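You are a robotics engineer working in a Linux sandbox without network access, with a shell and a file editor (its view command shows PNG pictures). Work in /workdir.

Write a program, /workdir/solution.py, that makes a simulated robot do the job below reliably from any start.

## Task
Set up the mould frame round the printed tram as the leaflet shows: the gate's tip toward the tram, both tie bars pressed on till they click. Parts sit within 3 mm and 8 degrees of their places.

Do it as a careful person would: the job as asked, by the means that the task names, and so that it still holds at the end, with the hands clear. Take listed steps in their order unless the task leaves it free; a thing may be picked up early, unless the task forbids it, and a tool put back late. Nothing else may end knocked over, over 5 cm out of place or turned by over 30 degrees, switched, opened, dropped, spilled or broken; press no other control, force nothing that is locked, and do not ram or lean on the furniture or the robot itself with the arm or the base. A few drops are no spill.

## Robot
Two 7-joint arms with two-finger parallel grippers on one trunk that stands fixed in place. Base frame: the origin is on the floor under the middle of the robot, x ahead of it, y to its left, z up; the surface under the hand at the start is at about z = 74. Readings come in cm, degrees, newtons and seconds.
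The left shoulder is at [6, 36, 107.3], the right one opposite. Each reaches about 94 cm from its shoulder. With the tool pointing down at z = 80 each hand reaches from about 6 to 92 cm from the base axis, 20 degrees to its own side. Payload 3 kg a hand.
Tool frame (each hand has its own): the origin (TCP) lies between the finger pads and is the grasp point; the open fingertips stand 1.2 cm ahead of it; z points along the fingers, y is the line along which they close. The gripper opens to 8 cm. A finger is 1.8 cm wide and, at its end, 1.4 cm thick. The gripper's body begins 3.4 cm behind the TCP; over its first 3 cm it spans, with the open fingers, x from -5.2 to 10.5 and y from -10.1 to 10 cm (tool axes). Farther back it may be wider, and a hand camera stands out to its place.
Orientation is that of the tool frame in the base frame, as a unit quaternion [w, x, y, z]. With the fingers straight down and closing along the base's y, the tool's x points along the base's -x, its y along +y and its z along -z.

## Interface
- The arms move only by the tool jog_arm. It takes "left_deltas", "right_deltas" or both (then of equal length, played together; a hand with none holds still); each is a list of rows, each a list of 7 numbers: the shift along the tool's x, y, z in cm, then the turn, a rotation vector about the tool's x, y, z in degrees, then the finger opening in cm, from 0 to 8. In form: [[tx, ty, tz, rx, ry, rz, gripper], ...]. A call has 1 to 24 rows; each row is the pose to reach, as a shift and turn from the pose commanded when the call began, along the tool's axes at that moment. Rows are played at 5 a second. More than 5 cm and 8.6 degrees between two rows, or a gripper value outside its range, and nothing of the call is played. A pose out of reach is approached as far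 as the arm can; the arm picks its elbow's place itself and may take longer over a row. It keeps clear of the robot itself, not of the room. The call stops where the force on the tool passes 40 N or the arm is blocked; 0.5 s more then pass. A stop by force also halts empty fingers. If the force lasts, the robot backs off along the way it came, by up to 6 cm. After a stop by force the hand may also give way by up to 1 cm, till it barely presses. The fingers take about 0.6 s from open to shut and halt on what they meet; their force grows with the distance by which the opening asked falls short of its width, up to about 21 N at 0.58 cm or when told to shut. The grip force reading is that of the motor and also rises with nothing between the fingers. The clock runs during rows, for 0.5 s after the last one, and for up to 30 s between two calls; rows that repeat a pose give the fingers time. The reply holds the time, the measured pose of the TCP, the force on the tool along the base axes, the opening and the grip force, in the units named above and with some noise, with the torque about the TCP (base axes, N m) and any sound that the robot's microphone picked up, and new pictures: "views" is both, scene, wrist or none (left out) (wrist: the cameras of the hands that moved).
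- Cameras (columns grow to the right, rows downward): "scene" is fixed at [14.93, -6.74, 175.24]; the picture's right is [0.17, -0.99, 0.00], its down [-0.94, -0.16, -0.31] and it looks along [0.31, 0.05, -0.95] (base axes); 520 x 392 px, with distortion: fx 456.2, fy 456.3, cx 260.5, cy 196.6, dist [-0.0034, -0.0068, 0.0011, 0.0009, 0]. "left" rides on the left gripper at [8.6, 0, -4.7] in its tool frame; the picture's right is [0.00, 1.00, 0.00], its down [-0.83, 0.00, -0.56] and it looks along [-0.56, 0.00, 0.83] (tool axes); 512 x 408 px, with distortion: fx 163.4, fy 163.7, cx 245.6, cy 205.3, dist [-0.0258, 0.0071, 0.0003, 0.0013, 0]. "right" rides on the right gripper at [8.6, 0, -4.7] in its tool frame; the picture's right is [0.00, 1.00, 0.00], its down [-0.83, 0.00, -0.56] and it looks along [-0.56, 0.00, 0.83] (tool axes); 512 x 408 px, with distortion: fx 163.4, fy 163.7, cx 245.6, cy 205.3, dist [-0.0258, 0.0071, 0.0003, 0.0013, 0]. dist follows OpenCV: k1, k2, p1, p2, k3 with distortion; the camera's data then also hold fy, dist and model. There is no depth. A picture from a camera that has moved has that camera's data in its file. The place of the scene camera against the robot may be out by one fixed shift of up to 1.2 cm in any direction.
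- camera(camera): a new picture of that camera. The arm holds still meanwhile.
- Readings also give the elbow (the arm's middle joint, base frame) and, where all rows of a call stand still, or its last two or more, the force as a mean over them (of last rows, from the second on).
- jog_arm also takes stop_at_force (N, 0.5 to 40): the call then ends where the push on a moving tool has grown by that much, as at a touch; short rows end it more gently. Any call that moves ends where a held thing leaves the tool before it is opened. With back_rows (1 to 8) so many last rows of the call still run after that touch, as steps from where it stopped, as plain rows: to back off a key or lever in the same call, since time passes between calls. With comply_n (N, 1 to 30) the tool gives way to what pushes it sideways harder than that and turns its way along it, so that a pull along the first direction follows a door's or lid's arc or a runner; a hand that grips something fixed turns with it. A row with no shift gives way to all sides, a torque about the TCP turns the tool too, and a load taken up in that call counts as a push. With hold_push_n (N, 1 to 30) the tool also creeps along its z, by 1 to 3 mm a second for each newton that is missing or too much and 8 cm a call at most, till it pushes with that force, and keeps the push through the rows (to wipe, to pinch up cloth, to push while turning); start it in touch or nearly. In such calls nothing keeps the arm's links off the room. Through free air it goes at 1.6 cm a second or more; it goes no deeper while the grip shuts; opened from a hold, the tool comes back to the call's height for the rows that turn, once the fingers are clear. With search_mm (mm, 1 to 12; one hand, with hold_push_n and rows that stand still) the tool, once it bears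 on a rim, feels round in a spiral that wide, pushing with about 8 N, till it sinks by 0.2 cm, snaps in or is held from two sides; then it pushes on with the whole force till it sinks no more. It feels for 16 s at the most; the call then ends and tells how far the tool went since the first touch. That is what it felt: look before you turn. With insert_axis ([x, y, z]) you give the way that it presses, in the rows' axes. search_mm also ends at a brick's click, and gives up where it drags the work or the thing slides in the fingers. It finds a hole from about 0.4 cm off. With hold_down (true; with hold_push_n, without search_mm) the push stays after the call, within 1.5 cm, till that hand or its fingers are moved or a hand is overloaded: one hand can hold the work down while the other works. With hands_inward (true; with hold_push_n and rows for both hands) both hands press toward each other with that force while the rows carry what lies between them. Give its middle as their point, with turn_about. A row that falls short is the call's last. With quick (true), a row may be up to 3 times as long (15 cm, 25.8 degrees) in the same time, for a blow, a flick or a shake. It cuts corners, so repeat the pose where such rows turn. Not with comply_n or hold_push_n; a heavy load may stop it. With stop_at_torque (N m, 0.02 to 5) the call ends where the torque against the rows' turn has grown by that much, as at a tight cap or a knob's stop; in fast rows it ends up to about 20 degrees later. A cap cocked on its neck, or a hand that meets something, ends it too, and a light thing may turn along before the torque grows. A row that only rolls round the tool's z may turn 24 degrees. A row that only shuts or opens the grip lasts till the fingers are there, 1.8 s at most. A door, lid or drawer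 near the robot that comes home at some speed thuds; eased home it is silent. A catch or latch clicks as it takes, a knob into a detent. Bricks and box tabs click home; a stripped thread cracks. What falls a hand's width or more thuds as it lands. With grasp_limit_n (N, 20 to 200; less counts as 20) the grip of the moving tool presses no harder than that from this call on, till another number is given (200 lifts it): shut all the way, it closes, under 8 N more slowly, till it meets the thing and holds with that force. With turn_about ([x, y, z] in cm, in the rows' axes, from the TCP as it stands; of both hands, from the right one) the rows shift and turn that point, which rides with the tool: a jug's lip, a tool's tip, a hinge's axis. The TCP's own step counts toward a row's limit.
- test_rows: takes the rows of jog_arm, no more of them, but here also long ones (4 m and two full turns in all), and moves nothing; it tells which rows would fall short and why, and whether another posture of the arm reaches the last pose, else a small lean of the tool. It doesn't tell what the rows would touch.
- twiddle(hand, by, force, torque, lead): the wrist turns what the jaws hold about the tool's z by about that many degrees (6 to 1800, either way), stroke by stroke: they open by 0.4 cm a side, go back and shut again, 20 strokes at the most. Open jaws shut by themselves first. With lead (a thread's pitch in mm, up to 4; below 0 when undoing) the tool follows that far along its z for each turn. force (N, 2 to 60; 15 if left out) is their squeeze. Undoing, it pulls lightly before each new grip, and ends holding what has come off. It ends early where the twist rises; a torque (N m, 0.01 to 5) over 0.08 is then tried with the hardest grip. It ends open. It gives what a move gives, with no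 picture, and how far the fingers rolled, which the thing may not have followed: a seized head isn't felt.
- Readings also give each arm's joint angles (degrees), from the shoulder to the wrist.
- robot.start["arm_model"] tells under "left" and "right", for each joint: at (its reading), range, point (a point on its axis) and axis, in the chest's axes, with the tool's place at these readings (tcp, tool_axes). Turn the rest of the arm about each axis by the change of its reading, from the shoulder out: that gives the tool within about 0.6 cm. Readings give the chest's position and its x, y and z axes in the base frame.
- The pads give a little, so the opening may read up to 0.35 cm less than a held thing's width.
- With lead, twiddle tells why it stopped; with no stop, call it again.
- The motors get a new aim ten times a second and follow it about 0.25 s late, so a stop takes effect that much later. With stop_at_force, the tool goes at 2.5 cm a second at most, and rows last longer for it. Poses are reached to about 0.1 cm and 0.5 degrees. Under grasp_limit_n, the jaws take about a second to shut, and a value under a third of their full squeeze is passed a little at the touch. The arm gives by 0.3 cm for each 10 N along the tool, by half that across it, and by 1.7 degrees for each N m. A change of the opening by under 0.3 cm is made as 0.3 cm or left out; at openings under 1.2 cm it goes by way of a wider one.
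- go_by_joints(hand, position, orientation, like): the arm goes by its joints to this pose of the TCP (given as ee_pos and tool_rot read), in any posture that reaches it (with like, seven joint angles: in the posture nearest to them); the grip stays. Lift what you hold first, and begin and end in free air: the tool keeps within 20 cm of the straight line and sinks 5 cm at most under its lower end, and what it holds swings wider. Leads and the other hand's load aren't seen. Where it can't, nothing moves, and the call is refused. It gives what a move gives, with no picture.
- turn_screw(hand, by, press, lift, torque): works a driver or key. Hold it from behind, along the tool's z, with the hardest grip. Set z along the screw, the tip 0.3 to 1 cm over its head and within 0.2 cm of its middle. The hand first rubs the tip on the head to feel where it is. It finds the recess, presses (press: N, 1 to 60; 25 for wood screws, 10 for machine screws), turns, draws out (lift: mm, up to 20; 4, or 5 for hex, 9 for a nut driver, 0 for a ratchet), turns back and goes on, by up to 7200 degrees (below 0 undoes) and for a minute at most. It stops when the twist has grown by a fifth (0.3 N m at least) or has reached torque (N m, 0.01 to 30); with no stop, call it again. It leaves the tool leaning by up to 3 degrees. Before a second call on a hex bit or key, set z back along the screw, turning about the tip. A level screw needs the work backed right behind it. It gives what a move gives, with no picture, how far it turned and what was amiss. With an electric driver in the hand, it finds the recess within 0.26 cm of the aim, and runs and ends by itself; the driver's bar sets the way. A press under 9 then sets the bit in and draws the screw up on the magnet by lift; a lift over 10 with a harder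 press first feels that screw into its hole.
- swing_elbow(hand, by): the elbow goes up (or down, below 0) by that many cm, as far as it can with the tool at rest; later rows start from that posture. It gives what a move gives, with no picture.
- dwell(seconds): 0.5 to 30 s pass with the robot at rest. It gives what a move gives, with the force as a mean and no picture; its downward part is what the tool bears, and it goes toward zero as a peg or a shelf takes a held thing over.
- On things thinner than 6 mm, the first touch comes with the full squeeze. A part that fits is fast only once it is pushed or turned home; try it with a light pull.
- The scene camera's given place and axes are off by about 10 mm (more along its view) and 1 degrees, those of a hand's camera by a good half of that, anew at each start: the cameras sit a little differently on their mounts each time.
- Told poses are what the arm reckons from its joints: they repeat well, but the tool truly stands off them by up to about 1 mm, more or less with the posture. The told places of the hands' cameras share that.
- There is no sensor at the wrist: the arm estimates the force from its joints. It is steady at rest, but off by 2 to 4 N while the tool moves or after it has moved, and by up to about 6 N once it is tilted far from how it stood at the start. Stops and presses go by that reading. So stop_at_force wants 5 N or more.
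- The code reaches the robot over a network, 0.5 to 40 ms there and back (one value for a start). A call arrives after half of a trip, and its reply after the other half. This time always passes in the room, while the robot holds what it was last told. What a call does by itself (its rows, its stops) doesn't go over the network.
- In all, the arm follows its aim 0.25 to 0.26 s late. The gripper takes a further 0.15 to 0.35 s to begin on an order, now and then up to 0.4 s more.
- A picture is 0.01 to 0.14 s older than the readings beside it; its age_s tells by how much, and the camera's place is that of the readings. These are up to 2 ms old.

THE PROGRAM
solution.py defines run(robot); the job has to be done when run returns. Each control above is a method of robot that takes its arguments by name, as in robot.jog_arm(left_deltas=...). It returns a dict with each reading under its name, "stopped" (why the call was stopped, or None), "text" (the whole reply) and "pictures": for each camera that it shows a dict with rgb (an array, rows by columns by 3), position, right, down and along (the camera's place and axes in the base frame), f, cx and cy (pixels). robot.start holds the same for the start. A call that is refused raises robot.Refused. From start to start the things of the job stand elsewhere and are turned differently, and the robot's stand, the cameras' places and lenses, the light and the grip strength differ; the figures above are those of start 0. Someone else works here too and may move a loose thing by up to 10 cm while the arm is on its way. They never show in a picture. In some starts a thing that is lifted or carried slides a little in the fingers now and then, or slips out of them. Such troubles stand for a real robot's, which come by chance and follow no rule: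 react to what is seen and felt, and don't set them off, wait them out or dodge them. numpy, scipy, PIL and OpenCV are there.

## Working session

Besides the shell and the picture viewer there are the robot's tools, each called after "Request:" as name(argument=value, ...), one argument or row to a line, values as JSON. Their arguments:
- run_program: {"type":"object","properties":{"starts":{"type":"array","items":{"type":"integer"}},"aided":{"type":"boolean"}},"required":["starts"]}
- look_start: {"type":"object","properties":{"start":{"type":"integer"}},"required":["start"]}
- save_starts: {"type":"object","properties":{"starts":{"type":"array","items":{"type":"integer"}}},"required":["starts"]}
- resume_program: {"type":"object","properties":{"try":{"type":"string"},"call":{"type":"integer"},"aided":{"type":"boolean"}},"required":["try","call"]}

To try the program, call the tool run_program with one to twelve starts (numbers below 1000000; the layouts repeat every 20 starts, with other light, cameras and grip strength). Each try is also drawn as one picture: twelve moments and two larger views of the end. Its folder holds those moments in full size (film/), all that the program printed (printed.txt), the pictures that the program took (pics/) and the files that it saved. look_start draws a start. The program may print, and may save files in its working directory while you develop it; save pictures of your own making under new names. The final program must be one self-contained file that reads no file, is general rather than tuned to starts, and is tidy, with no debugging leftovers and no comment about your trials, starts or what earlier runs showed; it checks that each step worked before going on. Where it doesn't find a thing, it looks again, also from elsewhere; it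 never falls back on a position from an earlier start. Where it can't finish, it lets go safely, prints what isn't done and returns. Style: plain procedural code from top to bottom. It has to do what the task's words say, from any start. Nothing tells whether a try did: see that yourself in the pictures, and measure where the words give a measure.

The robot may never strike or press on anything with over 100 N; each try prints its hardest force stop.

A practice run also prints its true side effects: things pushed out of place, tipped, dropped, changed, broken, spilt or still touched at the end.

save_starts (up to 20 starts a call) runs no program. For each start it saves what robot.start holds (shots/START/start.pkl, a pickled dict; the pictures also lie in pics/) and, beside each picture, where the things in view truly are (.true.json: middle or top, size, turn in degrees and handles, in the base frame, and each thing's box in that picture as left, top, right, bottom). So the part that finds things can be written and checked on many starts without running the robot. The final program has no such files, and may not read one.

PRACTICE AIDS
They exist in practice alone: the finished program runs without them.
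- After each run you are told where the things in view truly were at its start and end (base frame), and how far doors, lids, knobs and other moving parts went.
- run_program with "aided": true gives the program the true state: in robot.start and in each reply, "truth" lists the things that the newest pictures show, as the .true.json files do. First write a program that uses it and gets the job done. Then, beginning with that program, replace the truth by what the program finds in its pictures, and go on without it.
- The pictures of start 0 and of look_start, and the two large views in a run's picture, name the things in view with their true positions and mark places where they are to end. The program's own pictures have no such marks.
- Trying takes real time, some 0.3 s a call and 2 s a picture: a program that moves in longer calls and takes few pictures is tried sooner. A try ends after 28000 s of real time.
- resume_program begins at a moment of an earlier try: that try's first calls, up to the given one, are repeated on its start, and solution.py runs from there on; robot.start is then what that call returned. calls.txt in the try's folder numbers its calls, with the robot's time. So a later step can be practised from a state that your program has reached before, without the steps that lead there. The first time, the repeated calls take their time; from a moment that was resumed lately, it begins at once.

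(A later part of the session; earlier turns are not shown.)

```bash
cd /workdir/runs; grep -v "refit<\|sight<\|calibrate" 012_start5/log.txt | cut -c1-260
```

```text
#1 move<travel jog l  (36.04 47.99 104.04|180.0 t0.0) miss [ 0.04 -0.01  0.04] F [-0.7 -0.8 -1. ] w8.00  ["left joints allow a turn about the tool's z of: [240.0, -190.0]"]
#2 move<travel jog r  (43.98 -14.02 102.01|180.0 t0.1) miss [-0.02 -0.02  0.01] F [-0.2 -1.2  0.6] w8.00  ["right joints allow a turn about the tool's z of: [130.0, -240.0]"]
#4 move<travel jog r  (53.99 -26.09 103.98|-179.9 t0.1) miss [-0.01 -0.09 -0.02] F [ 0.5 -0.6  0.5] w8.00  ["right joints allow a turn about the tool's z of: [110.0, -220.0]"]
#5 move<travel jog r  (53.96 -26.04 103.99|180.0 t0.0) miss [-0.04 -0.04 -0.01] F [ 1.  -0.2  1.1] w8.00  ["right joints allow a turn about the tool's z of: [110.0, -220.0]"]
#7 move<travel jog r  (59.97 -19.97 103.92|-179.9 t0.1) miss [-0.03  0.03 -0.08] F [ 1.5 -0.9  1.7] w8.00  ["right joints allow a turn about the tool's z of: [100.0, -220.0]"]
#8 move<travel jog r  (59.98 -20.04 104.01|180.0 t0.0) miss [-0.02 -0.04  0.01] F [-1.2 -0.9  1.7] w8.00  ["right joints allow a turn about the tool's z of: [100.0, -220.0]"]
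#10 move<travel jog r  (54.04 -14.04 103.99|180.0 t0.0) miss [ 0.04 -0.04 -0.01] F [-0.1 -2.2  1.5] w8.00  ["right joints allow a turn about the tool's z of: [90.0, -230.0]"]
#12 move<travel jog r  (60.00 -7.97 104.02|-179.9 t0.2) miss [0.   0.03 0.02] F [ 0.9 -1.2 -1.5] w8.00  ["right joints allow a turn about the tool's z of: [90.0, -240.0]"]
#14 move<travel jog r  (53.99 -1.97 104.01|180.0 t0.0) miss [-0.01  0.03  0.01] F [ 0.3 -0.3 -0.1] w8.00  ["right joints allow a turn about the tool's z of: [80.0, -250.0]"]
#28 move<travel jog r  (46.82 4.66 97.93|-0.2 t0.1) miss [-0.01 -0.04 -0.07] F [ 0.2  0.4 -0.2] w8.00  ["right joints allow a turn about the tool's z of: [250.0, -110.0]"]
#30 move<travel jog r  (36.05 -48.03 103.94|-179.9 t0.4) miss [ 0.05 -0.03 -0.06] F [ 1.4  0.1 -0.5] w8.00  ["right joints allow a turn about the tool's z of: [190.0, -240.0]"]
#31 move<travel jog r  (36.05 -48.01 103.94|-179.8 t0.4) miss [ 0.05 -0.01 -0.06] F [ 1.4  0.  -0.5] w8.00  ["right joints allow a turn about the tool's z of: [190.0, -240.0]"]
#32 move<travel jog l  (43.95 19.91 101.98|-180.0 t0.2) miss [-0.05 -0.09 -0.02] F [-1.4 -1.4 -0.7] w8.00  ["left joints allow a turn about the tool's z of: [240.0, -140.0]"]
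#33 move<travel jog l  (44.00 20.01 101.98|180.0 t0.1) miss [ 0.    0.01 -0.02] F [-1.3 -1.2 -0.4] w8.00  ["left joints allow a turn about the tool's z of: [240.0, -140.0]"]
#35 move<travel jog l  (54.04 32.04 104.03|180.0 t0.1) miss [0.04 0.04 0.03] F [ 0.2 -0.5 -2.5] w8.00  ["left joints allow a turn about the tool's z of: [210.0, -110.0]"]
#37 move<travel jog l  (60.00 25.86 103.98|-180.0 t0.2) miss [ 0.   -0.14 -0.02] F [-0.8 -1.9 -1.4] w8.00  ["left joints allow a turn about the tool's z of: [220.0, -100.0]"]
#38 move<travel jog l  (59.99 25.89 103.99|180.0 t0.1) miss [-0.01 -0.11 -0.01] F [-0.9 -1.8 -1.5] w8.00  ["left joints allow a turn about the tool's z of: [220.0, -100.0]"]
#40 move<travel jog l  (53.95 19.98 103.99|180.0 t0.1) miss [-0.05 -0.02 -0.01] F [-1.3  0.  -2.3] w8.00  ["left joints allow a turn about the tool's z of: [220.0, -100.0]"]
#42 move<travel jog l  (60.00 13.93 104.00|-180.0 t0.2) miss [ 0.   -0.07  0.  ] F [ 0.3 -0.3 -1.8] w8.00  ["left joints allow a turn about the tool's z of: [230.0, -90.0]"]
#44 move<travel jog l  (54.00 7.94 104.00|180.0 t0.1) miss [ 0.   -0.06  0.  ] F [ 0.  -1.1 -1.2] w8.00  ["left joints allow a turn about the tool's z of: [240.0, -80.0]"]
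#57 run<run PLAN bed (55.25 -15.84 74.03|-76.2 t0.1) right cost 0.3 grip (0.00 0.00 1.45|-0.0 t0.0) open 7.1 
#58 move<travel jog l  (47.26 5.03 97.98|0.1 t0.1) miss [ 0.03 -0.05 -0.02] F [-0.3 -1.6 -1.6] w8.00  ["left joints allow a turn about the tool's z of: [100.0, -260.0]"]
#60 move<travel jog l  (35.97 48.03 103.90|-179.9 t0.3) miss [-0.03  0.03 -0.1 ] F [-0.7 -1.9 -1. ] w8.00  ["left joints allow a turn about the tool's z of: [240.0, -190.0]"]
#61 move<travel jog l  (35.96 48.02 103.90|180.0 t0.3) miss [-0.04  0.02 -0.1 ] F [-0.8 -1.7 -1. ] w8.00  ["left joints allow a turn about the tool's z of: [240.0, -190.0]"]
#62 move<travel jog r  (55.28 -15.82 85.89|-76.2 t0.2) miss [ 0.03  0.02 -0.11] F [-0.2  0.1  0.3] w7.10  ["right joints allow a turn about the tool's z of: [200.0, -170.0]"]
#63 move<travel jog r  (55.30 -15.83 84.43|-76.4 t0.1) miss [ 0.05  0.01 -0.05] F [ 0.6 -0.4  0.3] w7.10  ["right joints allow a turn about the tool's z of: [240.0, -170.0]"]
#65 move<pick jog r  (55.26 -15.88 78.40|-76.4 t0.2) miss [ 0.01 -0.05 -0.06] F [ 0.5 -0.6  0.5] w7.10  ["right joints allow a turn about the tool's z of: [240.0, -170.0]"]
#67 lower<pick jog r {'stop_at_force': 8} (55.30 -15.83 75.42|-76.4 t0.1) miss [ 0.07  0.02 -0.03] F [ 0.6 -2.4  1. ] w7.10  ["right joints allow a turn about the tool's z of: [240.0, -170.0]"]
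#69 set_opening<pick jog r  (55.29 -15.83 75.42|-76.4 t0.2) miss [ 0.06  0.02 -0.03] F [ 0.7 -3.4  0.8] w5.67  ["right joints allow a turn about the tool's z of: [240.0, -170.0]"]
#70 pick<run fit10 bed v27 (55.29 -15.85 74.03|-76.2 t0.1) dF [ 0.    0.   -0.01  0.06  0.   -0.11] s0.78
#71 move<run jog r  (55.27 -15.84 78.42|-76.4 t0.2) miss [ 0.04  0.01 -0.03] F [ 0.4  0.2 -1.5] w5.67  ["right joints allow a turn about the tool's z of: [240.0, -170.0]"]
#72 move<travel jog r  (55.23 -15.85 87.94|-76.4 t0.2) miss [-0.01 -0.   -0.06] F [-0.2 -0.2 -1.7] w5.67  ["right joints allow a turn about the tool's z of: [200.0, -170.0]"]
#73 move<travel jog r  (52.75 5.02 88.02|-90.2 t0.2) miss [-0.07 -0.    0.02] F [ 0.8 -1.3  0.1] w5.67  ["right joints allow a turn about the tool's z of: [200.0, -200.0]"]
#74 move<travel jog r  (52.80 5.03 84.12|-90.2 t0.3) miss [-0.02  0.01  0.06] F [ 1.  -0.3 -1.5] w5.67  ["right joints allow a turn about the tool's z of: [200.0, -200.0]"]
#76 move<put_in jog r  (52.86 5.01 83.02|-89.8 t0.3) miss [ 0.03 -0.01 -0.03] F [ 0.2  0.7 -0.3] w5.67  ["right joints allow a turn about the tool's z of: [200.0, -200.0]"]
#78 lower<put_in jog r {'stop_at_force': 8} (52.79 5.05 76.64|-89.8 t0.3) miss [-0.01  0.03  0.17] F [-0.3 -0.4  3.5] w5.67  ["right joints allow a turn about the tool's z of: [200.0, -200.0]"]
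#80 set_opening<put_in jog r  (52.80 5.04 76.50|-89.8 t0.3) miss [0.   0.02 0.03] F [0.1 0.  1.1] w6.38  ["right joints allow a turn about the tool's z of: [200.0, -200.0]"]
#81 move<put_in jog r  (52.75 5.05 83.49|-89.8 t0.3) miss [-0.05  0.01 -0.01] F [-0.5  0.2  0.4] w6.38  ["right joints allow a turn about the tool's z of: [200.0, -200.0]"]
#82 put_in<run fit17 bed v31 (52.81 5.02 75.24|-89.8 t0.1) d [-0.    0.05  0.06  0.09  0.14  0.22] s0.87
#82 run<run PLAN cone (40.94 -7.61 74.00|-4.2 t0.1) right cost 0.2 grip (0.00 0.00 1.35|-90.0 t0.0) open 2.8 
#82 run<run PLAN cone (35.51 -22.49 74.04|-14.0 t0.1) right cost 0.2 grip (0.00 0.00 1.35|-90.0 t0.0) open 2.8 
#82 run<run PLAN cone (34.09 -17.96 74.02|1.5 t0.0) right cost 0.2 grip (0.00 0.00 1.35|-105.0 t0.0) open 2.8 
#83 move<travel jog r  (52.77 5.01 86.01|-89.8 t0.3) miss [-0.02 -0.03  0.01] F [0.1 0.5 0.6] w2.77  ["right joints allow a turn about the tool's z of: [200.0, -200.0]"]
#84 move<travel jog r  (34.16 -17.96 86.00|-103.4 t0.1) miss [0.07 0.   0.  ] F [ 0.9 -0.1  0.5] w2.77  ["right joints allow a turn about the tool's z of: [210.0, -160.0]"]
#85 move<travel jog r  (34.10 -18.04 84.36|-103.4 t0.0) miss [ 0.01 -0.08 -0.01] F [ 0.7 -1.   0.3] w2.77  ["right joints allow a turn about the tool's z of: [210.0, -160.0]"]
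#87 move<pick jog r  (34.17 -17.95 78.27|-103.4 t0.3) miss [ 0.04 -0.05 -0.03] F [ 1.3 -0.5  1.2] w2.77  ["right joints allow a turn about the tool's z of: [210.0, -220.0]"]
#89 lower<pick jog r {'stop_at_force': 8} (34.18 -17.94 75.33|-103.4 t0.2) miss [ 0.03 -0.08  0.05] F [ 0.4 -0.9  1.9] w2.77  ["right joints allow a turn about the tool's z of: [210.0, -220.0]"]
#91 set_opening<pick jog r  (34.18 -17.94 75.23|-103.4 t0.2) miss [ 0.03 -0.08 -0.05] F [ 0.7 -1.7  3. ] w1.26  ["right joints allow a turn about the tool's z of: [210.0, -220.0]"]
#92 pick<run fit24 cone v35 (34.18 -17.89 73.98|1.6 t0.3) dF [-0.01  0.01 -0.   -0.    0.01 -0.  ] s0.90
#93 move<run jog r  (34.14 -17.86 78.32|-103.4 t0.2) miss [-0.01 -0.    0.04] F [-0.2  0.  -0.9] w1.26  ["right joints allow a turn about the tool's z of: [210.0, -220.0]"]
#94 move<travel jog r  (34.20 -17.83 87.97|-103.5 t0.4) miss [ 0.06  0.03 -0.03] F [-0.4 -0.8  1. ] w1.26  ["right joints allow a turn about the tool's z of: [210.0, -160.0]"]
#95 move<travel jog r  (51.01 9.68 88.07|-90.0 t0.5) miss [-0.01  0.03  0.07] F [ 0.8 -0.9  0.1] w1.26  ["right joints allow a turn about the tool's z of: [170.0, -150.0]"]
#96 move<travel jog r  (51.07 9.60 83.07|-90.0 t0.5) miss [ 0.05 -0.05 -0.02] F [ 1.6 -0.7  1. ] w1.26  ["right joints allow a turn about the tool's z of: [200.0, -150.0]"]
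#98 move<put_in jog r  (50.97 9.62 79.24|-90.0 t0.5) miss [-0.04 -0.02  0.04] F [-0.2 -1.7  0.3] w1.26  ["right joints allow a turn about the tool's z of: [200.0, -150.0]"]
#100 lower<put_in jog r {'stop_at_force': 8} (51.03 9.68 78.04|-90.0 t0.5) miss [-0.    0.04  0.04] F [ 1.3 -0.2  0.9] w1.26  ["right joints allow a turn about the tool's z of: [200.0, -150.0]"]
#102 set_opening<put_in jog r  (51.03 9.68 78.04|-90.0 t0.5) miss [-0.    0.04  0.04] F [ 1.4 -0.8  1.1] w2.08  ["right joints allow a turn about the tool's z of: [200.0, -150.0]"]
#103 move<put_in jog r  (51.04 9.62 85.04|-90.0 t0.5) miss [ 0.01 -0.06  0.  ] F [ 0.7  0.3 -0.5] w2.08  ["right joints allow a turn about the tool's z of: [200.0, -150.0]"]
#104 put_in<run fit34 cone v39 (51.04 9.60 76.88|15.0 t0.1) d [ 0.04 -0.09  0.04  0.09 -0.01 -0.05] s0.90
#104 run<run PLAN cone (40.94 -7.61 74.00|-4.2 t0.1) right cost 0.3 grip (0.00 0.00 1.35|-90.0 t0.0) open 2.8 
#104 run<run PLAN cone (35.51 -22.49 74.04|-14.0 t0.1) right cost 0.3 grip (0.00 0.00 1.35|-90.0 t0.0) open 2.8 
#105 move<travel jog r  (51.05 9.60 86.07|-90.0 t0.5) miss [ 0.02 -0.07  0.07] F [ 2.  -1.3  0.1] w2.77  ["right joints allow a turn about the tool's z of: [200.0, -150.0]"]
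#106 move<travel jog r  (40.94 -7.53 86.00|-93.9 t0.3) miss [-0.    0.08  0.  ] F [ 1.3 -0.2  0.1] w2.77  ["right joints allow a turn about the tool's z of: [210.0, -150.0]"]
#107 move<travel jog r  (40.98 -7.65 84.32|-94.4 t0.3) miss [ 0.04 -0.04 -0.03] F [1.4 0.1 0.8] w2.77  ["right joints allow a turn about the tool's z of: [210.0, -150.0]"]
#109 move<pick jog r  (41.09 -7.60 78.34|-94.5 t0.2) miss [ 0.08 -0.02  0.  ] F [ 1.1 -1.6  0.4] w2.77  ["right joints allow a turn about the tool's z of: [210.0, -140.0]"]
#111 lower<pick jog r {'stop_at_force': 8} (41.06 -7.55 75.31|-94.5 t0.2) miss [ 0.06 -0.01  0.01] F [ 1.6 -0.9  2.4] w2.77  ["right joints allow a turn about the tool's z of: [210.0, -140.0]"]
#113 set_opening<pick jog r  (41.05 -7.56 75.32|-94.5 t0.2) miss [ 0.05 -0.02  0.02] F [ 1.6 -0.8  2.5] w1.26  ["right joints allow a turn about the tool's z of: [210.0, -140.0]"]
#114 pick<run fit41 cone v43 (41.05 -7.55 73.96|-4.5 t0.2) dF [-0. -0. -0. -0.  0.  0.] s0.70
#115 move<run jog r  (41.01 -7.55 78.32|-94.3 t0.2) miss [ 0.01 -0.01  0.02] F [0.6 0.4 0.1] w1.26  ["right joints allow a turn about the tool's z of: [210.0, -140.0]"]
#116 move<travel jog r  (41.06 -7.51 88.06|-94.3 t0.3) miss [0.05 0.03 0.06] F [-0.6 -0.9  0.3] w1.26  ["right joints allow a turn about the tool's z of: [210.0, -150.0]"]
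#117 move<travel jog r  (54.57 9.75 87.96|-134.6 t0.4) miss [-0.03  0.05 -0.04] F [0.5 0.9 1.7] w1.26  ["right joints allow a turn about the tool's z of: [150.0, -200.0]"]
#118 move<travel jog r  (54.57 9.73 83.13|-135.1 t0.2) miss [-0.03  0.03 -0.07] F [1.  0.1 1.4] w1.26  ["right joints allow a turn about the tool's z of: [150.0, -190.0]"]
#120 move<put_in jog r  (54.61 9.69 79.31|-135.1 t0.2) miss [ 0.01  0.01 -0.  ] F [ 1.6 -1.7  0.6] w1.26  ["right joints allow a turn about the tool's z of: [150.0, -190.0]"]
#122 lower<put_in jog r {'stop_at_force': 8} (54.65 9.72 78.16|-134.6 t0.3) miss [0.05 0.07 0.04] F [2.4 2.2 1.5] w1.26  ["right joints allow a turn about the tool's z of: [150.0, -190.0]"]
#124 set_opening<put_in jog r  (54.57 9.66 78.16|-134.6 t0.1) miss [-0.03  0.01  0.04] F [-0.5 -0.2  1. ] w2.06  ["right joints allow a turn about the tool's z of: [150.0, -190.0]"]
#125 move<put_in jog r  (54.53 9.72 85.19|-134.6 t0.1) miss [-0.04  0.06  0.03] F [ 2.3 -1.2  0.6] w2.06  ["right joints allow a turn about the tool's z of: [150.0, -190.0]"]
#126 put_in<run fit51 cone v47 (54.61 9.66 76.83|-44.9 t0.2) d [ 0.01 -0.02 -0.02  0.16 -0.02  0.03] s0.95
#126 run<run PLAN cone (35.51 -22.49 74.04|-14.0 t0.1) right cost 0.2 grip (0.00 0.00 1.35|-90.0 t0.0) open 2.8 
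#127 move<travel jog r  (54.56 9.68 86.02|-134.6 t0.1) miss [-0.    0.01  0.02] F [ 1.2 -1.6  0.7] w2.75  ["right joints allow a turn about the tool's z of: [150.0, -190.0]"]
#128 move<travel jog r  (35.52 -22.47 86.01|-103.8 t0.1) miss [0.01 0.02 0.01] F [ 1.3 -0.4  0.3] w2.75  ["right joints allow a turn about the tool's z of: [220.0, -150.0]"]
#129 move<travel jog r  (35.54 -22.54 84.36|-103.8 t0.2) miss [ 0.03 -0.05 -0.03] F [ 2.  -0.3  1.9] w2.75  ["right joints allow a turn about the tool's z of: [220.0, -150.0]"]
#131 move<pick jog r  (35.59 -22.48 78.36|-104.0 t0.3) miss [ 0.09 -0.02 -0.01] F [0.2 0.1 2.2] w2.75  ["right joints allow a turn about the tool's z of: [220.0, -130.0]"]
#133 lower<pick jog r {'stop_at_force': 8} (35.55 -22.48 75.37|-103.9 t0.1) miss [ 0.06 -0.01 -0.02] F [ 0.5 -1.3  1.6] w2.75  ["right joints allow a turn about the tool's z of: [230.0, -100.0]"]
#135 set_opening<pick jog r  (35.55 -22.48 75.38|-103.9 t0.1) miss [ 0.06 -0.01 -0.01] F [ 0.4 -1.3  1.6] w1.26  ["right joints allow a turn about the tool's z of: [230.0, -100.0]"]
#136 pick<run fit58 cone v51 (35.55 -22.45 74.02|-13.9 t0.1) dF [-0.  0.  0. -0.  0.  0.] s0.81
#137 move<run jog r  (35.53 -22.45 78.38|-103.9 t0.1) miss [ 0.04  0.02 -0.01] F [ 1.8 -0.2  0.9] w1.26  ["right joints allow a turn about the tool's z of: [220.0, -130.0]"]
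#138 move<travel jog r  (35.51 -22.50 88.06|-103.8 t0.4) miss [ 0.01 -0.04  0.06] F [ 1.1 -0.9  0.5] w1.26  ["right joints allow a turn about the tool's z of: [220.0, -150.0]"]
#139 move<travel jog r  (54.60 2.24 88.04|-90.2 t0.1) miss [-0.02  0.04  0.04] F [ 0.5 -1.   1.7] w1.26  ["right joints allow a turn about the tool's z of: [210.0, -150.0]"]
#140 move<travel jog r  (54.63 2.16 83.16|-90.2 t0.0) miss [ 0.01 -0.04 -0.04] F [-0.2 -2.2  0.8] w1.26  ["right joints allow a turn about the tool's z of: [210.0, -140.0]"]
#142 move<put_in jog r  (54.60 2.22 79.26|-89.7 t0.3) miss [ 0.01  0.01 -0.03] F [0.4 0.  2.9] w1.26  ["right joints allow a turn about the tool's z of: [210.0, -140.0]"]
#144 lower<put_in jog r {'stop_at_force': 8} (54.64 2.24 78.17|-89.7 t0.3) miss [0.03 0.05 0.05] F [1.5 1.6 4.5] w1.26  ["right joints allow a turn about the tool's z of: [210.0, -140.0]"]
#146 set_opening<put_in jog r  (54.62 2.22 78.15|-90.2 t0.3) miss [0.01 0.03 0.03] F [ 2.  -0.6  2.1] w2.06  ["right joints allow a turn about the tool's z of: [210.0, -140.0]"]
< truncated lines 93-201 >
...l  (44.90 27.78 88.04|78.9 t9.9) miss [-0.03 -0.02  0.04] F [-0.4 -0.4 -2.1] w0.34  ["left joints allow a turn about the tool's z of: [130.0, -190.0]"]
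#282 move<travel jog l  (52.81 12.44 87.99|-179.7 t9.8) miss [ 0.    0.05 -0.01] F [ 1.5 -2.  -1.4] w0.34  ["left joints allow a turn about the tool's z of: [270.0, -90.0]"]
#283 move<travel jog l  (52.79 12.44 87.15|-179.8 t9.8) miss [-0.02  0.05  0.  ] F [ 1.3 -1.1 -1.9] w0.34  ["left joints allow a turn about the tool's z of: [270.0, -90.0]"]
#285 move<put_in jog l  (52.85 12.39 86.15|-179.8 t9.8) miss [0.01 0.01 0.01] F [ 0.3 -1.3 -1.8] w0.34  ["left joints allow a turn about the tool's z of: [270.0, -90.0]"]
#287 lower<put_in jog l {'stop_at_force': 8} (52.87 12.46 84.89|-179.8 t9.8) miss [0.03 0.07 0.14] F [-1.  -1.3 -0.8] w0.34 stopped in row 4 (left hand): the force on the tool changed by as much as was asked; the c ["left joints allow a turn about the tool's z
#288 put_in<run jog l  (52.76 12.41 84.79|-179.8 t9.8) miss [0.06 0.02 0.02] F [ 0.2 -1.7 -0.6] w0.34  ["left joints allow a turn about the tool's z of: [270.0, -100.0]"]
#289 put_in<run jog l  (52.85 12.34 84.71|-179.9 t10.0) miss [-0.14 -0.06 -0.01] F [-3.7 -2.2  0.1] w0.34  ["left joints allow a turn about the tool's z of: [270.0, -100.0]"]
#290 put_in<run jog l  (52.84 12.35 84.70|-179.9 t9.9) miss [-0.   -0.04 -0.05] F [-2.2 -3.1 -0.4] w0.34  ["left joints allow a turn about the tool's z of: [270.0, -100.0]"]
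#291 lower<put_in jog l {'stop_at_force': 8} (52.83 12.33 79.83|-179.8 t9.8) miss [-0.01 -0.06  0.24] F [ 1.1 -3.2 -1.3] w0.34 stopped in row 12 (left hand): the force on the tool changed by as much as was asked; the  ["left joints allow a turn about the tool'
#293 set_opening<put_in jog l  (52.83 12.32 79.83|-179.8 t9.8) miss [ 0.   -0.01  0.  ] F [ 1.7 -2.5 -1.4] w1.32  ["left joints allow a turn about the tool's z of: [270.0, -130.0]"]
#294 move<put_in jog l  (52.89 12.35 86.82|-179.8 t9.8) miss [ 0.06  0.03 -0.01] F [ 1.5 -2.1 -1.1] w1.32  ["left joints allow a turn about the tool's z of: [270.0, -90.0]"]
#295 put_in<run fit170 short wall v103 (52.78 12.28 75.24|-180.0 t0.2) d [-0.   -0.    0.06  0.05 -0.03  0.03] s1.00
#295 run<run PLAN tie bar (39.13 14.13 74.04|118.8 t0.5) left cost 0.3 grip (0.00 0.00 1.35|-0.0 t0.0) open 3.2 
#295 run<run PLAN tie bar (62.51 33.87 73.96|161.7 t0.5) None
#296 move<travel jog l  (39.16 14.23 86.02|118.8 t0.4) miss [0.03 0.11 0.02] F [ 0.4  0.8 -1.8] w3.23  ["left joints allow a turn about the tool's z of: [180.0, -140.0]"]
#297 move<travel jog l  (39.09 14.15 84.39|118.9 t0.5) miss [-0.04  0.03 -0.  ] F [-0.2 -1.8 -1.6] w3.23  ["left joints allow a turn about the tool's z of: [230.0, -140.0]"]
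#299 move<pick jog l  (38.99 14.13 78.46|118.8 t0.1) miss [-0.09  0.02  0.01] F [-0.3 -1.4 -0.8] w3.23  ["left joints allow a turn about the tool's z of: [230.0, -200.0]"]
#301 lower<pick jog l {'stop_at_force': 8} (39.08 14.10 75.37|118.8 t0.1) miss [-0.02  0.   -0.04] F [-0.2 -0.8 -0.2] w3.23  ["left joints allow a turn about the tool's z of: [230.0, -190.0]"]
#303 set_opening<pick jog l  (39.07 14.11 75.36|118.8 t0.1) miss [-0.03  0.01 -0.05] F [-0.2 -0.8 -0.2] w1.70  ["left joints allow a turn about the tool's z of: [230.0, -190.0]"]
#304 pick<run fit177 tie bar v107 (39.05 14.03 74.04|118.8 t0.3) dF [-0.01 -0.06 -0.    0.   -0.04  0.06] s0.83
#305 move<run jog l  (39.07 14.11 78.42|118.8 t0.1) miss [-0.03  0.01  0.01] F [-0.5 -1.  -1.9] w1.70  ["left joints allow a turn about the tool's z of: [230.0, -200.0]"]
#306 move<travel jog l  (39.08 14.11 88.00|118.8 t0.1) miss [-0.01  0.01  0.  ] F [-0.6 -1.9 -3.1] w1.70  ["left joints allow a turn about the tool's z of: [170.0, -190.0]"]
#307 move<travel jog l  (52.69 -2.11 87.90|179.8 t0.4) miss [-0.02 -0.   -0.1 ] F [ 0.3 -1.4 -0.4] w1.70  ["left joints allow a turn about the tool's z of: [280.0, -80.0]"]
#308 move<travel jog l  (52.69 -2.11 86.77|179.8 t0.4) miss [-0.02 -0.   -0.  ] F [ 1.5  0.2 -1.1] w1.70  ["left joints allow a turn about the tool's z of: [290.0, -110.0]"]
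#310 move<put_in jog l  (52.71 -2.10 83.03|-179.7 t0.5) miss [-0.04 -0.01  0.  ] F [ 0.5 -0.7 -0.9] w1.70  ["left joints allow a turn about the tool's z of: [290.0, -110.0]"]
#312 lower<put_in jog l {'stop_at_force': 8} (52.79 -2.18 82.24|-179.7 t0.5) miss [ 0.02 -0.07  0.56] F [ 0.3  0.6 -2.4] w1.70 stopped in row 4 (left hand): the force on the tool changed by as much as was asked; the c ["left joints allow a turn about the tool'
#313 put_in<run jog l {'hold_push_n': 25} (52.81 -2.18 81.76|-179.8 t0.2) miss [ 0.02  0.   -0.48] F [-9.7  6.8 25.8] w1.70  ["left joints allow a turn about the tool's z of: [290.0, -110.0]", 'heard: snap']
#315 set_opening<put_in jog l  (52.81 -2.17 81.76|-179.8 t0.1) miss [ 0.02  0.01 -0.48] F [-0.7 -1.7 -1.5] w2.50  ["left joints allow a turn about the tool's z of: [290.0, -110.0]"]
#316 move<put_in jog l  (52.80 -2.19 87.10|-179.8 t0.1) miss [-0.01 -0.02 -1.66] F [-0.3 -0.8 -1.2] w2.50  ["left joints allow a turn about the tool's z of: [290.0, -110.0]"]
#317 move<put_in jog l  (52.85 -2.11 88.73|-179.8 t0.1) miss [ 0.04  0.06 -0.03] F [-0.6 -1.3 -2.9] w2.50  ["left joints allow a turn about the tool's z of: [280.0, -80.0]"]
#318 put_in<run fit187 tie bar v111 (52.82 -2.13 80.38|-179.9 t0.5) d [ 0.01  0.03 -0.08 -0.21 -0.38  0.01] s0.88
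#318 run<run PLAN tie bar (62.51 33.87 73.96|161.7 t0.5) None
#318 run<run SLIDE tie bar (62.51 33.87 73.96|161.7 t0.5) left cost 1.2 tool (61.39 33.60 76.18|-165.0 t15.0) step [-0.  -9.5  0. ] 2.1s
#319 move<travel jog l  (61.48 33.62 86.00|-165.0 t15.0) miss [0.09 0.02 0.  ] F [-0.4 -0.2 -1. ] w0.00  ["left joints allow a turn about the tool's z of: [280.0, -140.0]"]
#320 move<travel jog l  (61.48 33.57 82.16|-165.0 t15.0) miss [ 0.09 -0.03 -0.02] F [-0.5 -0.8 -1.6] w0.00  ["left joints allow a turn about the tool's z of: [280.0, -150.0]"]
#322 move<slide jog l  (61.44 33.64 77.19|-165.0 t15.0) miss [ 0.04 -0.01  0.01] F [-0.8  1.2 -1.9] w0.00  ["left joints allow a turn about the tool's z of: [280.0, -150.0]"]
#323 lower<slide jog l {'stop_at_force': 6} (61.41 33.64 76.66|-165.0 t15.0) miss [ 0.01 -0.01  1.38] F [ 0.2  1.3 -1.9] w0.00 stopped in row 3 (left hand): the force on the tool changed by as much as was asked; the c ["left joints allow a turn about the tool'
#324 slide<run jog l  (61.46 24.13 76.41|-164.9 t15.0) miss [ 0.05 -0.01 -0.05] F [-0.2  0.6 -2.1] w0.00  ["left joints allow a turn about the tool's z of: [290.0, -140.0]"]
#325 move<slide jog l  (61.42 24.14 84.40|-165.0 t15.0) miss [ 0.01  0.   -0.06] F [-0.7  1.1 -0.7] w0.00  ["left joints allow a turn about the tool's z of: [290.0, -130.0]"]
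#326 move<run jog l  (61.37 24.07 96.00|-165.0 t15.0) miss [-0.04 -0.07  0.  ] F [-1.4 -0.2 -0.5] w0.00  ["left joints allow a turn about the tool's z of: [280.0, -80.0]"]
#327 run<run PLAN tie bar (62.67 33.20 73.95|161.6 t0.2) None
#327 run<run SLIDE tie bar (62.67 33.20 73.95|161.6 t0.2) left cost 1.2 tool (61.55 32.93 76.17|-165.0 t15.0) step [-0. -7.  0.] 2.7s
#328 move<travel jog l  (61.58 32.98 85.96|-165.0 t15.0) miss [ 0.03  0.05 -0.04] F [-0.5 -0.4 -1. ] w0.00  ["left joints allow a turn about the tool's z of: [280.0, -140.0]"]
#329 move<travel jog l  (61.54 32.92 82.19|-165.0 t15.0) miss [-0.01 -0.01  0.02] F [-0.9 -0.5 -0.9] w0.00  ["left joints allow a turn about the tool's z of: [280.0, -150.0]"]
#331 move<slide jog l  (61.62 32.93 77.12|-165.0 t15.0) miss [ 0.01 -0.   -0.05] F [-0.9 -0.2 -0.8] w0.00  ["left joints allow a turn about the tool's z of: [280.0, -150.0]"]
#332 lower<slide jog l {'stop_at_force': 6} (61.65 32.92 76.67|-165.0 t15.0) miss [ 0.04 -0.01  1.4 ] F [ 0.2  0.2 -1.4] w0.00 stopped in row 3 (left hand): the force on the tool changed by as much as was asked; the c ["left joints allow a turn about the tool'
#333 slide<run jog l  (61.69 31.71 76.66|-165.1 t14.7) miss [0.04 5.79 0.19] F [-0.5 -0.2 -2.4] w0.82 stopped in row 6 (left hand): the force on the tool passed its limit at 40 N (the readings ["left joints allow a turn about the tool's z of: [280.0, -150.0]",
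#334 move<slide jog l  (61.64 31.75 84.69|-165.1 t14.9) miss [-0.05  0.04  0.03] F [-1.6 -0.8 -1.2] w0.00  ["left joints allow a turn about the tool's z of: [280.0, -140.0]", 'stops so far: 1, the hardest at 40 N']
#335 move<run jog l  (61.65 31.77 96.02|-164.9 t14.9) miss [-0.03  0.05  0.02] F [-0.5  0.4 -3. ] w0.00  ["left joints allow a turn about the tool's z of: [240.0, -90.0]", 'stops so far: 1, the hardest at 40 N']
#336 run<run PLAN tie bar (62.87 32.56 73.95|162.1 t0.1) None
#336 run<run SLIDE tie bar (62.87 32.56 73.95|162.1 t0.1) left cost 1.2 tool (61.87 32.02 76.17|-150.0 t15.0) step [ 2.68 -6.47  0.  ] 2.7s
#337 move<travel jog l  (61.83 32.07 85.98|-150.0 t14.9) miss [-0.04  0.05 -0.02] F [-1.2 -0.2 -1. ] w0.00  ["left joints allow a turn about the tool's z of: [290.0, -120.0]", 'stops so far: 1, the hardest at 40 N']
#338 move<travel jog l  (61.87 32.00 82.21|-150.1 t14.9) miss [-0.   -0.02  0.04] F [-1.3 -0.3 -1.1] w0.00  ["left joints allow a turn about the tool's z of: [290.0, -120.0]", 'stops so far: 1, the hardest at 40 N']
#340 move<slide jog l  (61.97 32.18 77.15|-150.1 t14.9) miss [ 0.01  0.05 -0.02] F [ 0.  -0.3 -2.3] w0.00  ["left joints allow a turn about the tool's z of: [300.0, -130.0]", 'stops so far: 1, the hardest at 40 N']
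#341 lower<slide jog l {'stop_at_force': 6} (61.96 32.22 76.66|-150.1 t14.9) miss [-0.    0.09  1.39] F [-0.5 -1.7 -1.1] w0.00 stopped in row 3 (left hand): the force on the tool changed by as much as was asked; the c ["left joints allow a turn about the tool'
#342 slide<run jog l  (62.13 32.04 76.69|-150.1 t14.9) miss [-2.51  6.29  0.23] F [-2.  -2.4 -0.6] w0.00 stopped in row 4 (left hand): the force on the tool passed its limit at 40 N (the readings ["left joints allow a turn about the tool's z of: [300.0, -130.0
#343 move<slide jog l  (62.06 32.09 84.64|-150.1 t14.9) miss [-0.07  0.05 -0.05] F [-0.6 -1.6 -2.5] w0.00  ["left joints allow a turn about the tool's z of: [290.0, -120.0]", 'stops so far: 2, the hardest at 40 N']
#344 move<run jog l  (62.08 32.04 96.03|-150.1 t14.9) miss [-0.04 -0.01  0.03] F [ 0.7 -0.1 -1.9] w0.00  ["left joints allow a turn about the tool's z of: [260.0, -70.0]", 'stops so far: 2, the hardest at 40 N']
#345 run<run PLAN tie bar (62.98 32.52 73.95|162.1 t0.3) None
#345 run<run SLIDE tie bar (62.98 32.52 73.95|162.1 t0.3) left cost 1.2 tool (61.98 31.97 76.18|-150.0 t15.0) step [ 2.68 -6.47  0.  ] 3.1s
#346 move<travel jog l  (61.91 31.97 85.97|-150.1 t14.9) miss [-0.07 -0.   -0.03] F [-0.6 -0.4 -1.1] w0.00  ["left joints allow a turn about the tool's z of: [290.0, -120.0]", 'stops so far: 2, the hardest at 40 N']
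#347 move<travel jog l  (61.96 31.98 82.21|-150.0 t14.9) miss [-0.02  0.01  0.03] F [-0.9 -0.5 -0.9] w0.00  ["left joints allow a turn about the tool's z of: [290.0, -120.0]", 'stops so far: 2, the hardest at 40 N']
#349 move<slide jog l  (61.99 32.07 77.16|-150.1 t15.0) miss [-0.04 -0.   -0.02] F [-1.2 -0.5 -0.3] w0.00  ["left joints allow a turn about the tool's z of: [300.0, -130.0]", 'stops so far: 2, the hardest at 40 N']
#350 lower<slide jog l {'stop_at_force': 6} (62.03 32.06 76.69|-150.1 t15.0) miss [ 0.   -0.01  1.41] F [-1.6 -2.1 -0.9] w0.00 stopped in row 3 (left hand): the force on the tool passed its limit at 40 N (the readings ["left joints allow a turn about the tool'
#351 slide<run jog l  (64.73 25.60 76.51|-150.1 t15.0) miss [0.02 0.01 0.02] F [-0.3 -0.8 -1.4] w0.00  ["left joints allow a turn about the tool's z of: [300.0, -120.0]", 'stops so far: 3, the hardest at 40 N']
#352 move<slide jog l  (64.71 25.60 84.49|-150.1 t15.0) miss [0.   0.01 0.  ] F [-1.1 -2.   0. ] w0.00  ["left joints allow a turn about the tool's z of: [300.0, -110.0]", 'stops so far: 3, the hardest at 40 N']
#353 move<run jog l  (64.70 25.63 96.07|-150.1 t15.0) miss [-0.01  0.04  0.07] F [ 0.  -1.3 -0.2] w0.00  ["left joints allow a turn about the tool's z of: [290.0, -60.0]", 'stops so far: 3, the hardest at 40 N']
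#354 run<run PLAN tie bar (63.10 32.46 73.96|162.1 t0.2) None
#354 run<run SLIDE tie bar (63.10 32.46 73.96|162.1 t0.2) left cost 1.2 tool (62.10 31.91 76.18|-150.0 t15.0) step [ 2.68 -6.47  0.  ] 2.9s
#355 move<travel jog l  (62.03 31.91 85.98|-150.1 t15.0) miss [-0.07 -0.   -0.02] F [-1.2 -1.6 -0.8] w0.00  ["left joints allow a turn about the tool's z of: [290.0, -120.0]", 'stops so far: 3, the hardest at 40 N']
#356 move<travel jog l  (62.10 31.89 82.19|-150.1 t15.0) miss [ 0.   -0.02  0.01] F [-1.1 -1.7 -1.2] w0.00  ["left joints allow a turn about the tool's z of: [290.0, -120.0]", 'stops so far: 3, the hardest at 40 N']
#358 move<slide jog l  (62.18 31.97 77.17|-150.1 t15.0) miss [-0.    0.   -0.01] F [-1.5 -0.9 -2.8] w0.00  ["left joints allow a turn about the tool's z of: [300.0, -130.0]", 'stops so far: 3, the hardest at 40 N']
#359 lower<slide jog l {'stop_at_force': 6} (62.18 31.96 76.70|-150.1 t15.0) miss [-0.   -0.01  1.42] F [-0.7 -0.1 -2.3] w0.00 stopped in row 3 (left hand): the force on the tool passed its limit at 40 N (the readings ["left joints allow a turn about the tool'
#360 slide<run jog l  (64.89 25.52 76.52|-150.1 t15.0) miss [0.03 0.03 0.02] F [-2.8 -0.3 -1. ] w0.00  ["left joints allow a turn about the tool's z of: [300.0, -120.0]", 'stops so far: 4, the hardest at 40 N']
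#361 move<slide jog l  (64.88 25.52 84.49|-150.0 t14.9) miss [ 0.02  0.03 -0.01] F [-0.1 -0.9 -0.9] w0.00  ["left joints allow a turn about the tool's z of: [300.0, -110.0]", 'stops so far: 4, the hardest at 40 N']
#362 move<run jog l  (64.87 25.56 95.96|-150.0 t15.0) miss [ 0.01  0.06 -0.04] F [ 0.2  0.  -2.4] w0.00  ["left joints allow a turn about the tool's z of: [290.0, -60.0]", 'stops so far: 4, the hardest at 40 N']
#364 move<travel jog l  (64.89 25.57 97.95|-150.0 t15.0) miss [ 0.03  0.06 -0.05] F [-1.3  0.7 -1.7] w0.00  ["left joints allow a turn about the tool's z of: [270.0, -60.0]", 'stops so far: 4, the hardest at 40 N']
#365 move<travel jog l  (35.99 47.94 103.98|-179.9 t0.2) miss [-0.01 -0.06 -0.02] F [ 0.8  0.9 -1.4] w0.00  ["left joints allow a turn about the tool's z of: [240.0, -190.0]", 'stops so far: 4, the hardest at 40 N']
#366 move<travel jog l  (36.05 48.03 103.99|-179.9 t0.2) miss [ 0.05  0.03 -0.01] F [ 0.6  0.5 -1.4] w0.00  ["left joints allow a turn about the tool's z of: [240.0, -190.0]", 'stops so far: 4, the hardest at 40 N']
#367 move<travel jog r  (36.07 -47.97 104.07|-179.9 t0.2) miss [0.07 0.03 0.07] F [ 0.6 -0.6 -1. ] w2.71  ["right joints allow a turn about the tool's z of: [190.0, -240.0]", 'stops so far: 4, the hardest at 40 N']
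#368 move<travel jog r  (36.07 -47.97 104.07|-179.9 t0.2) miss [0.07 0.03 0.07] F [ 0.5 -0.6 -1. ] w2.71  ["right joints allow a turn about the tool's z of: [190.0, -240.0]", 'stops so far: 4, the hardest at 40 N']
```

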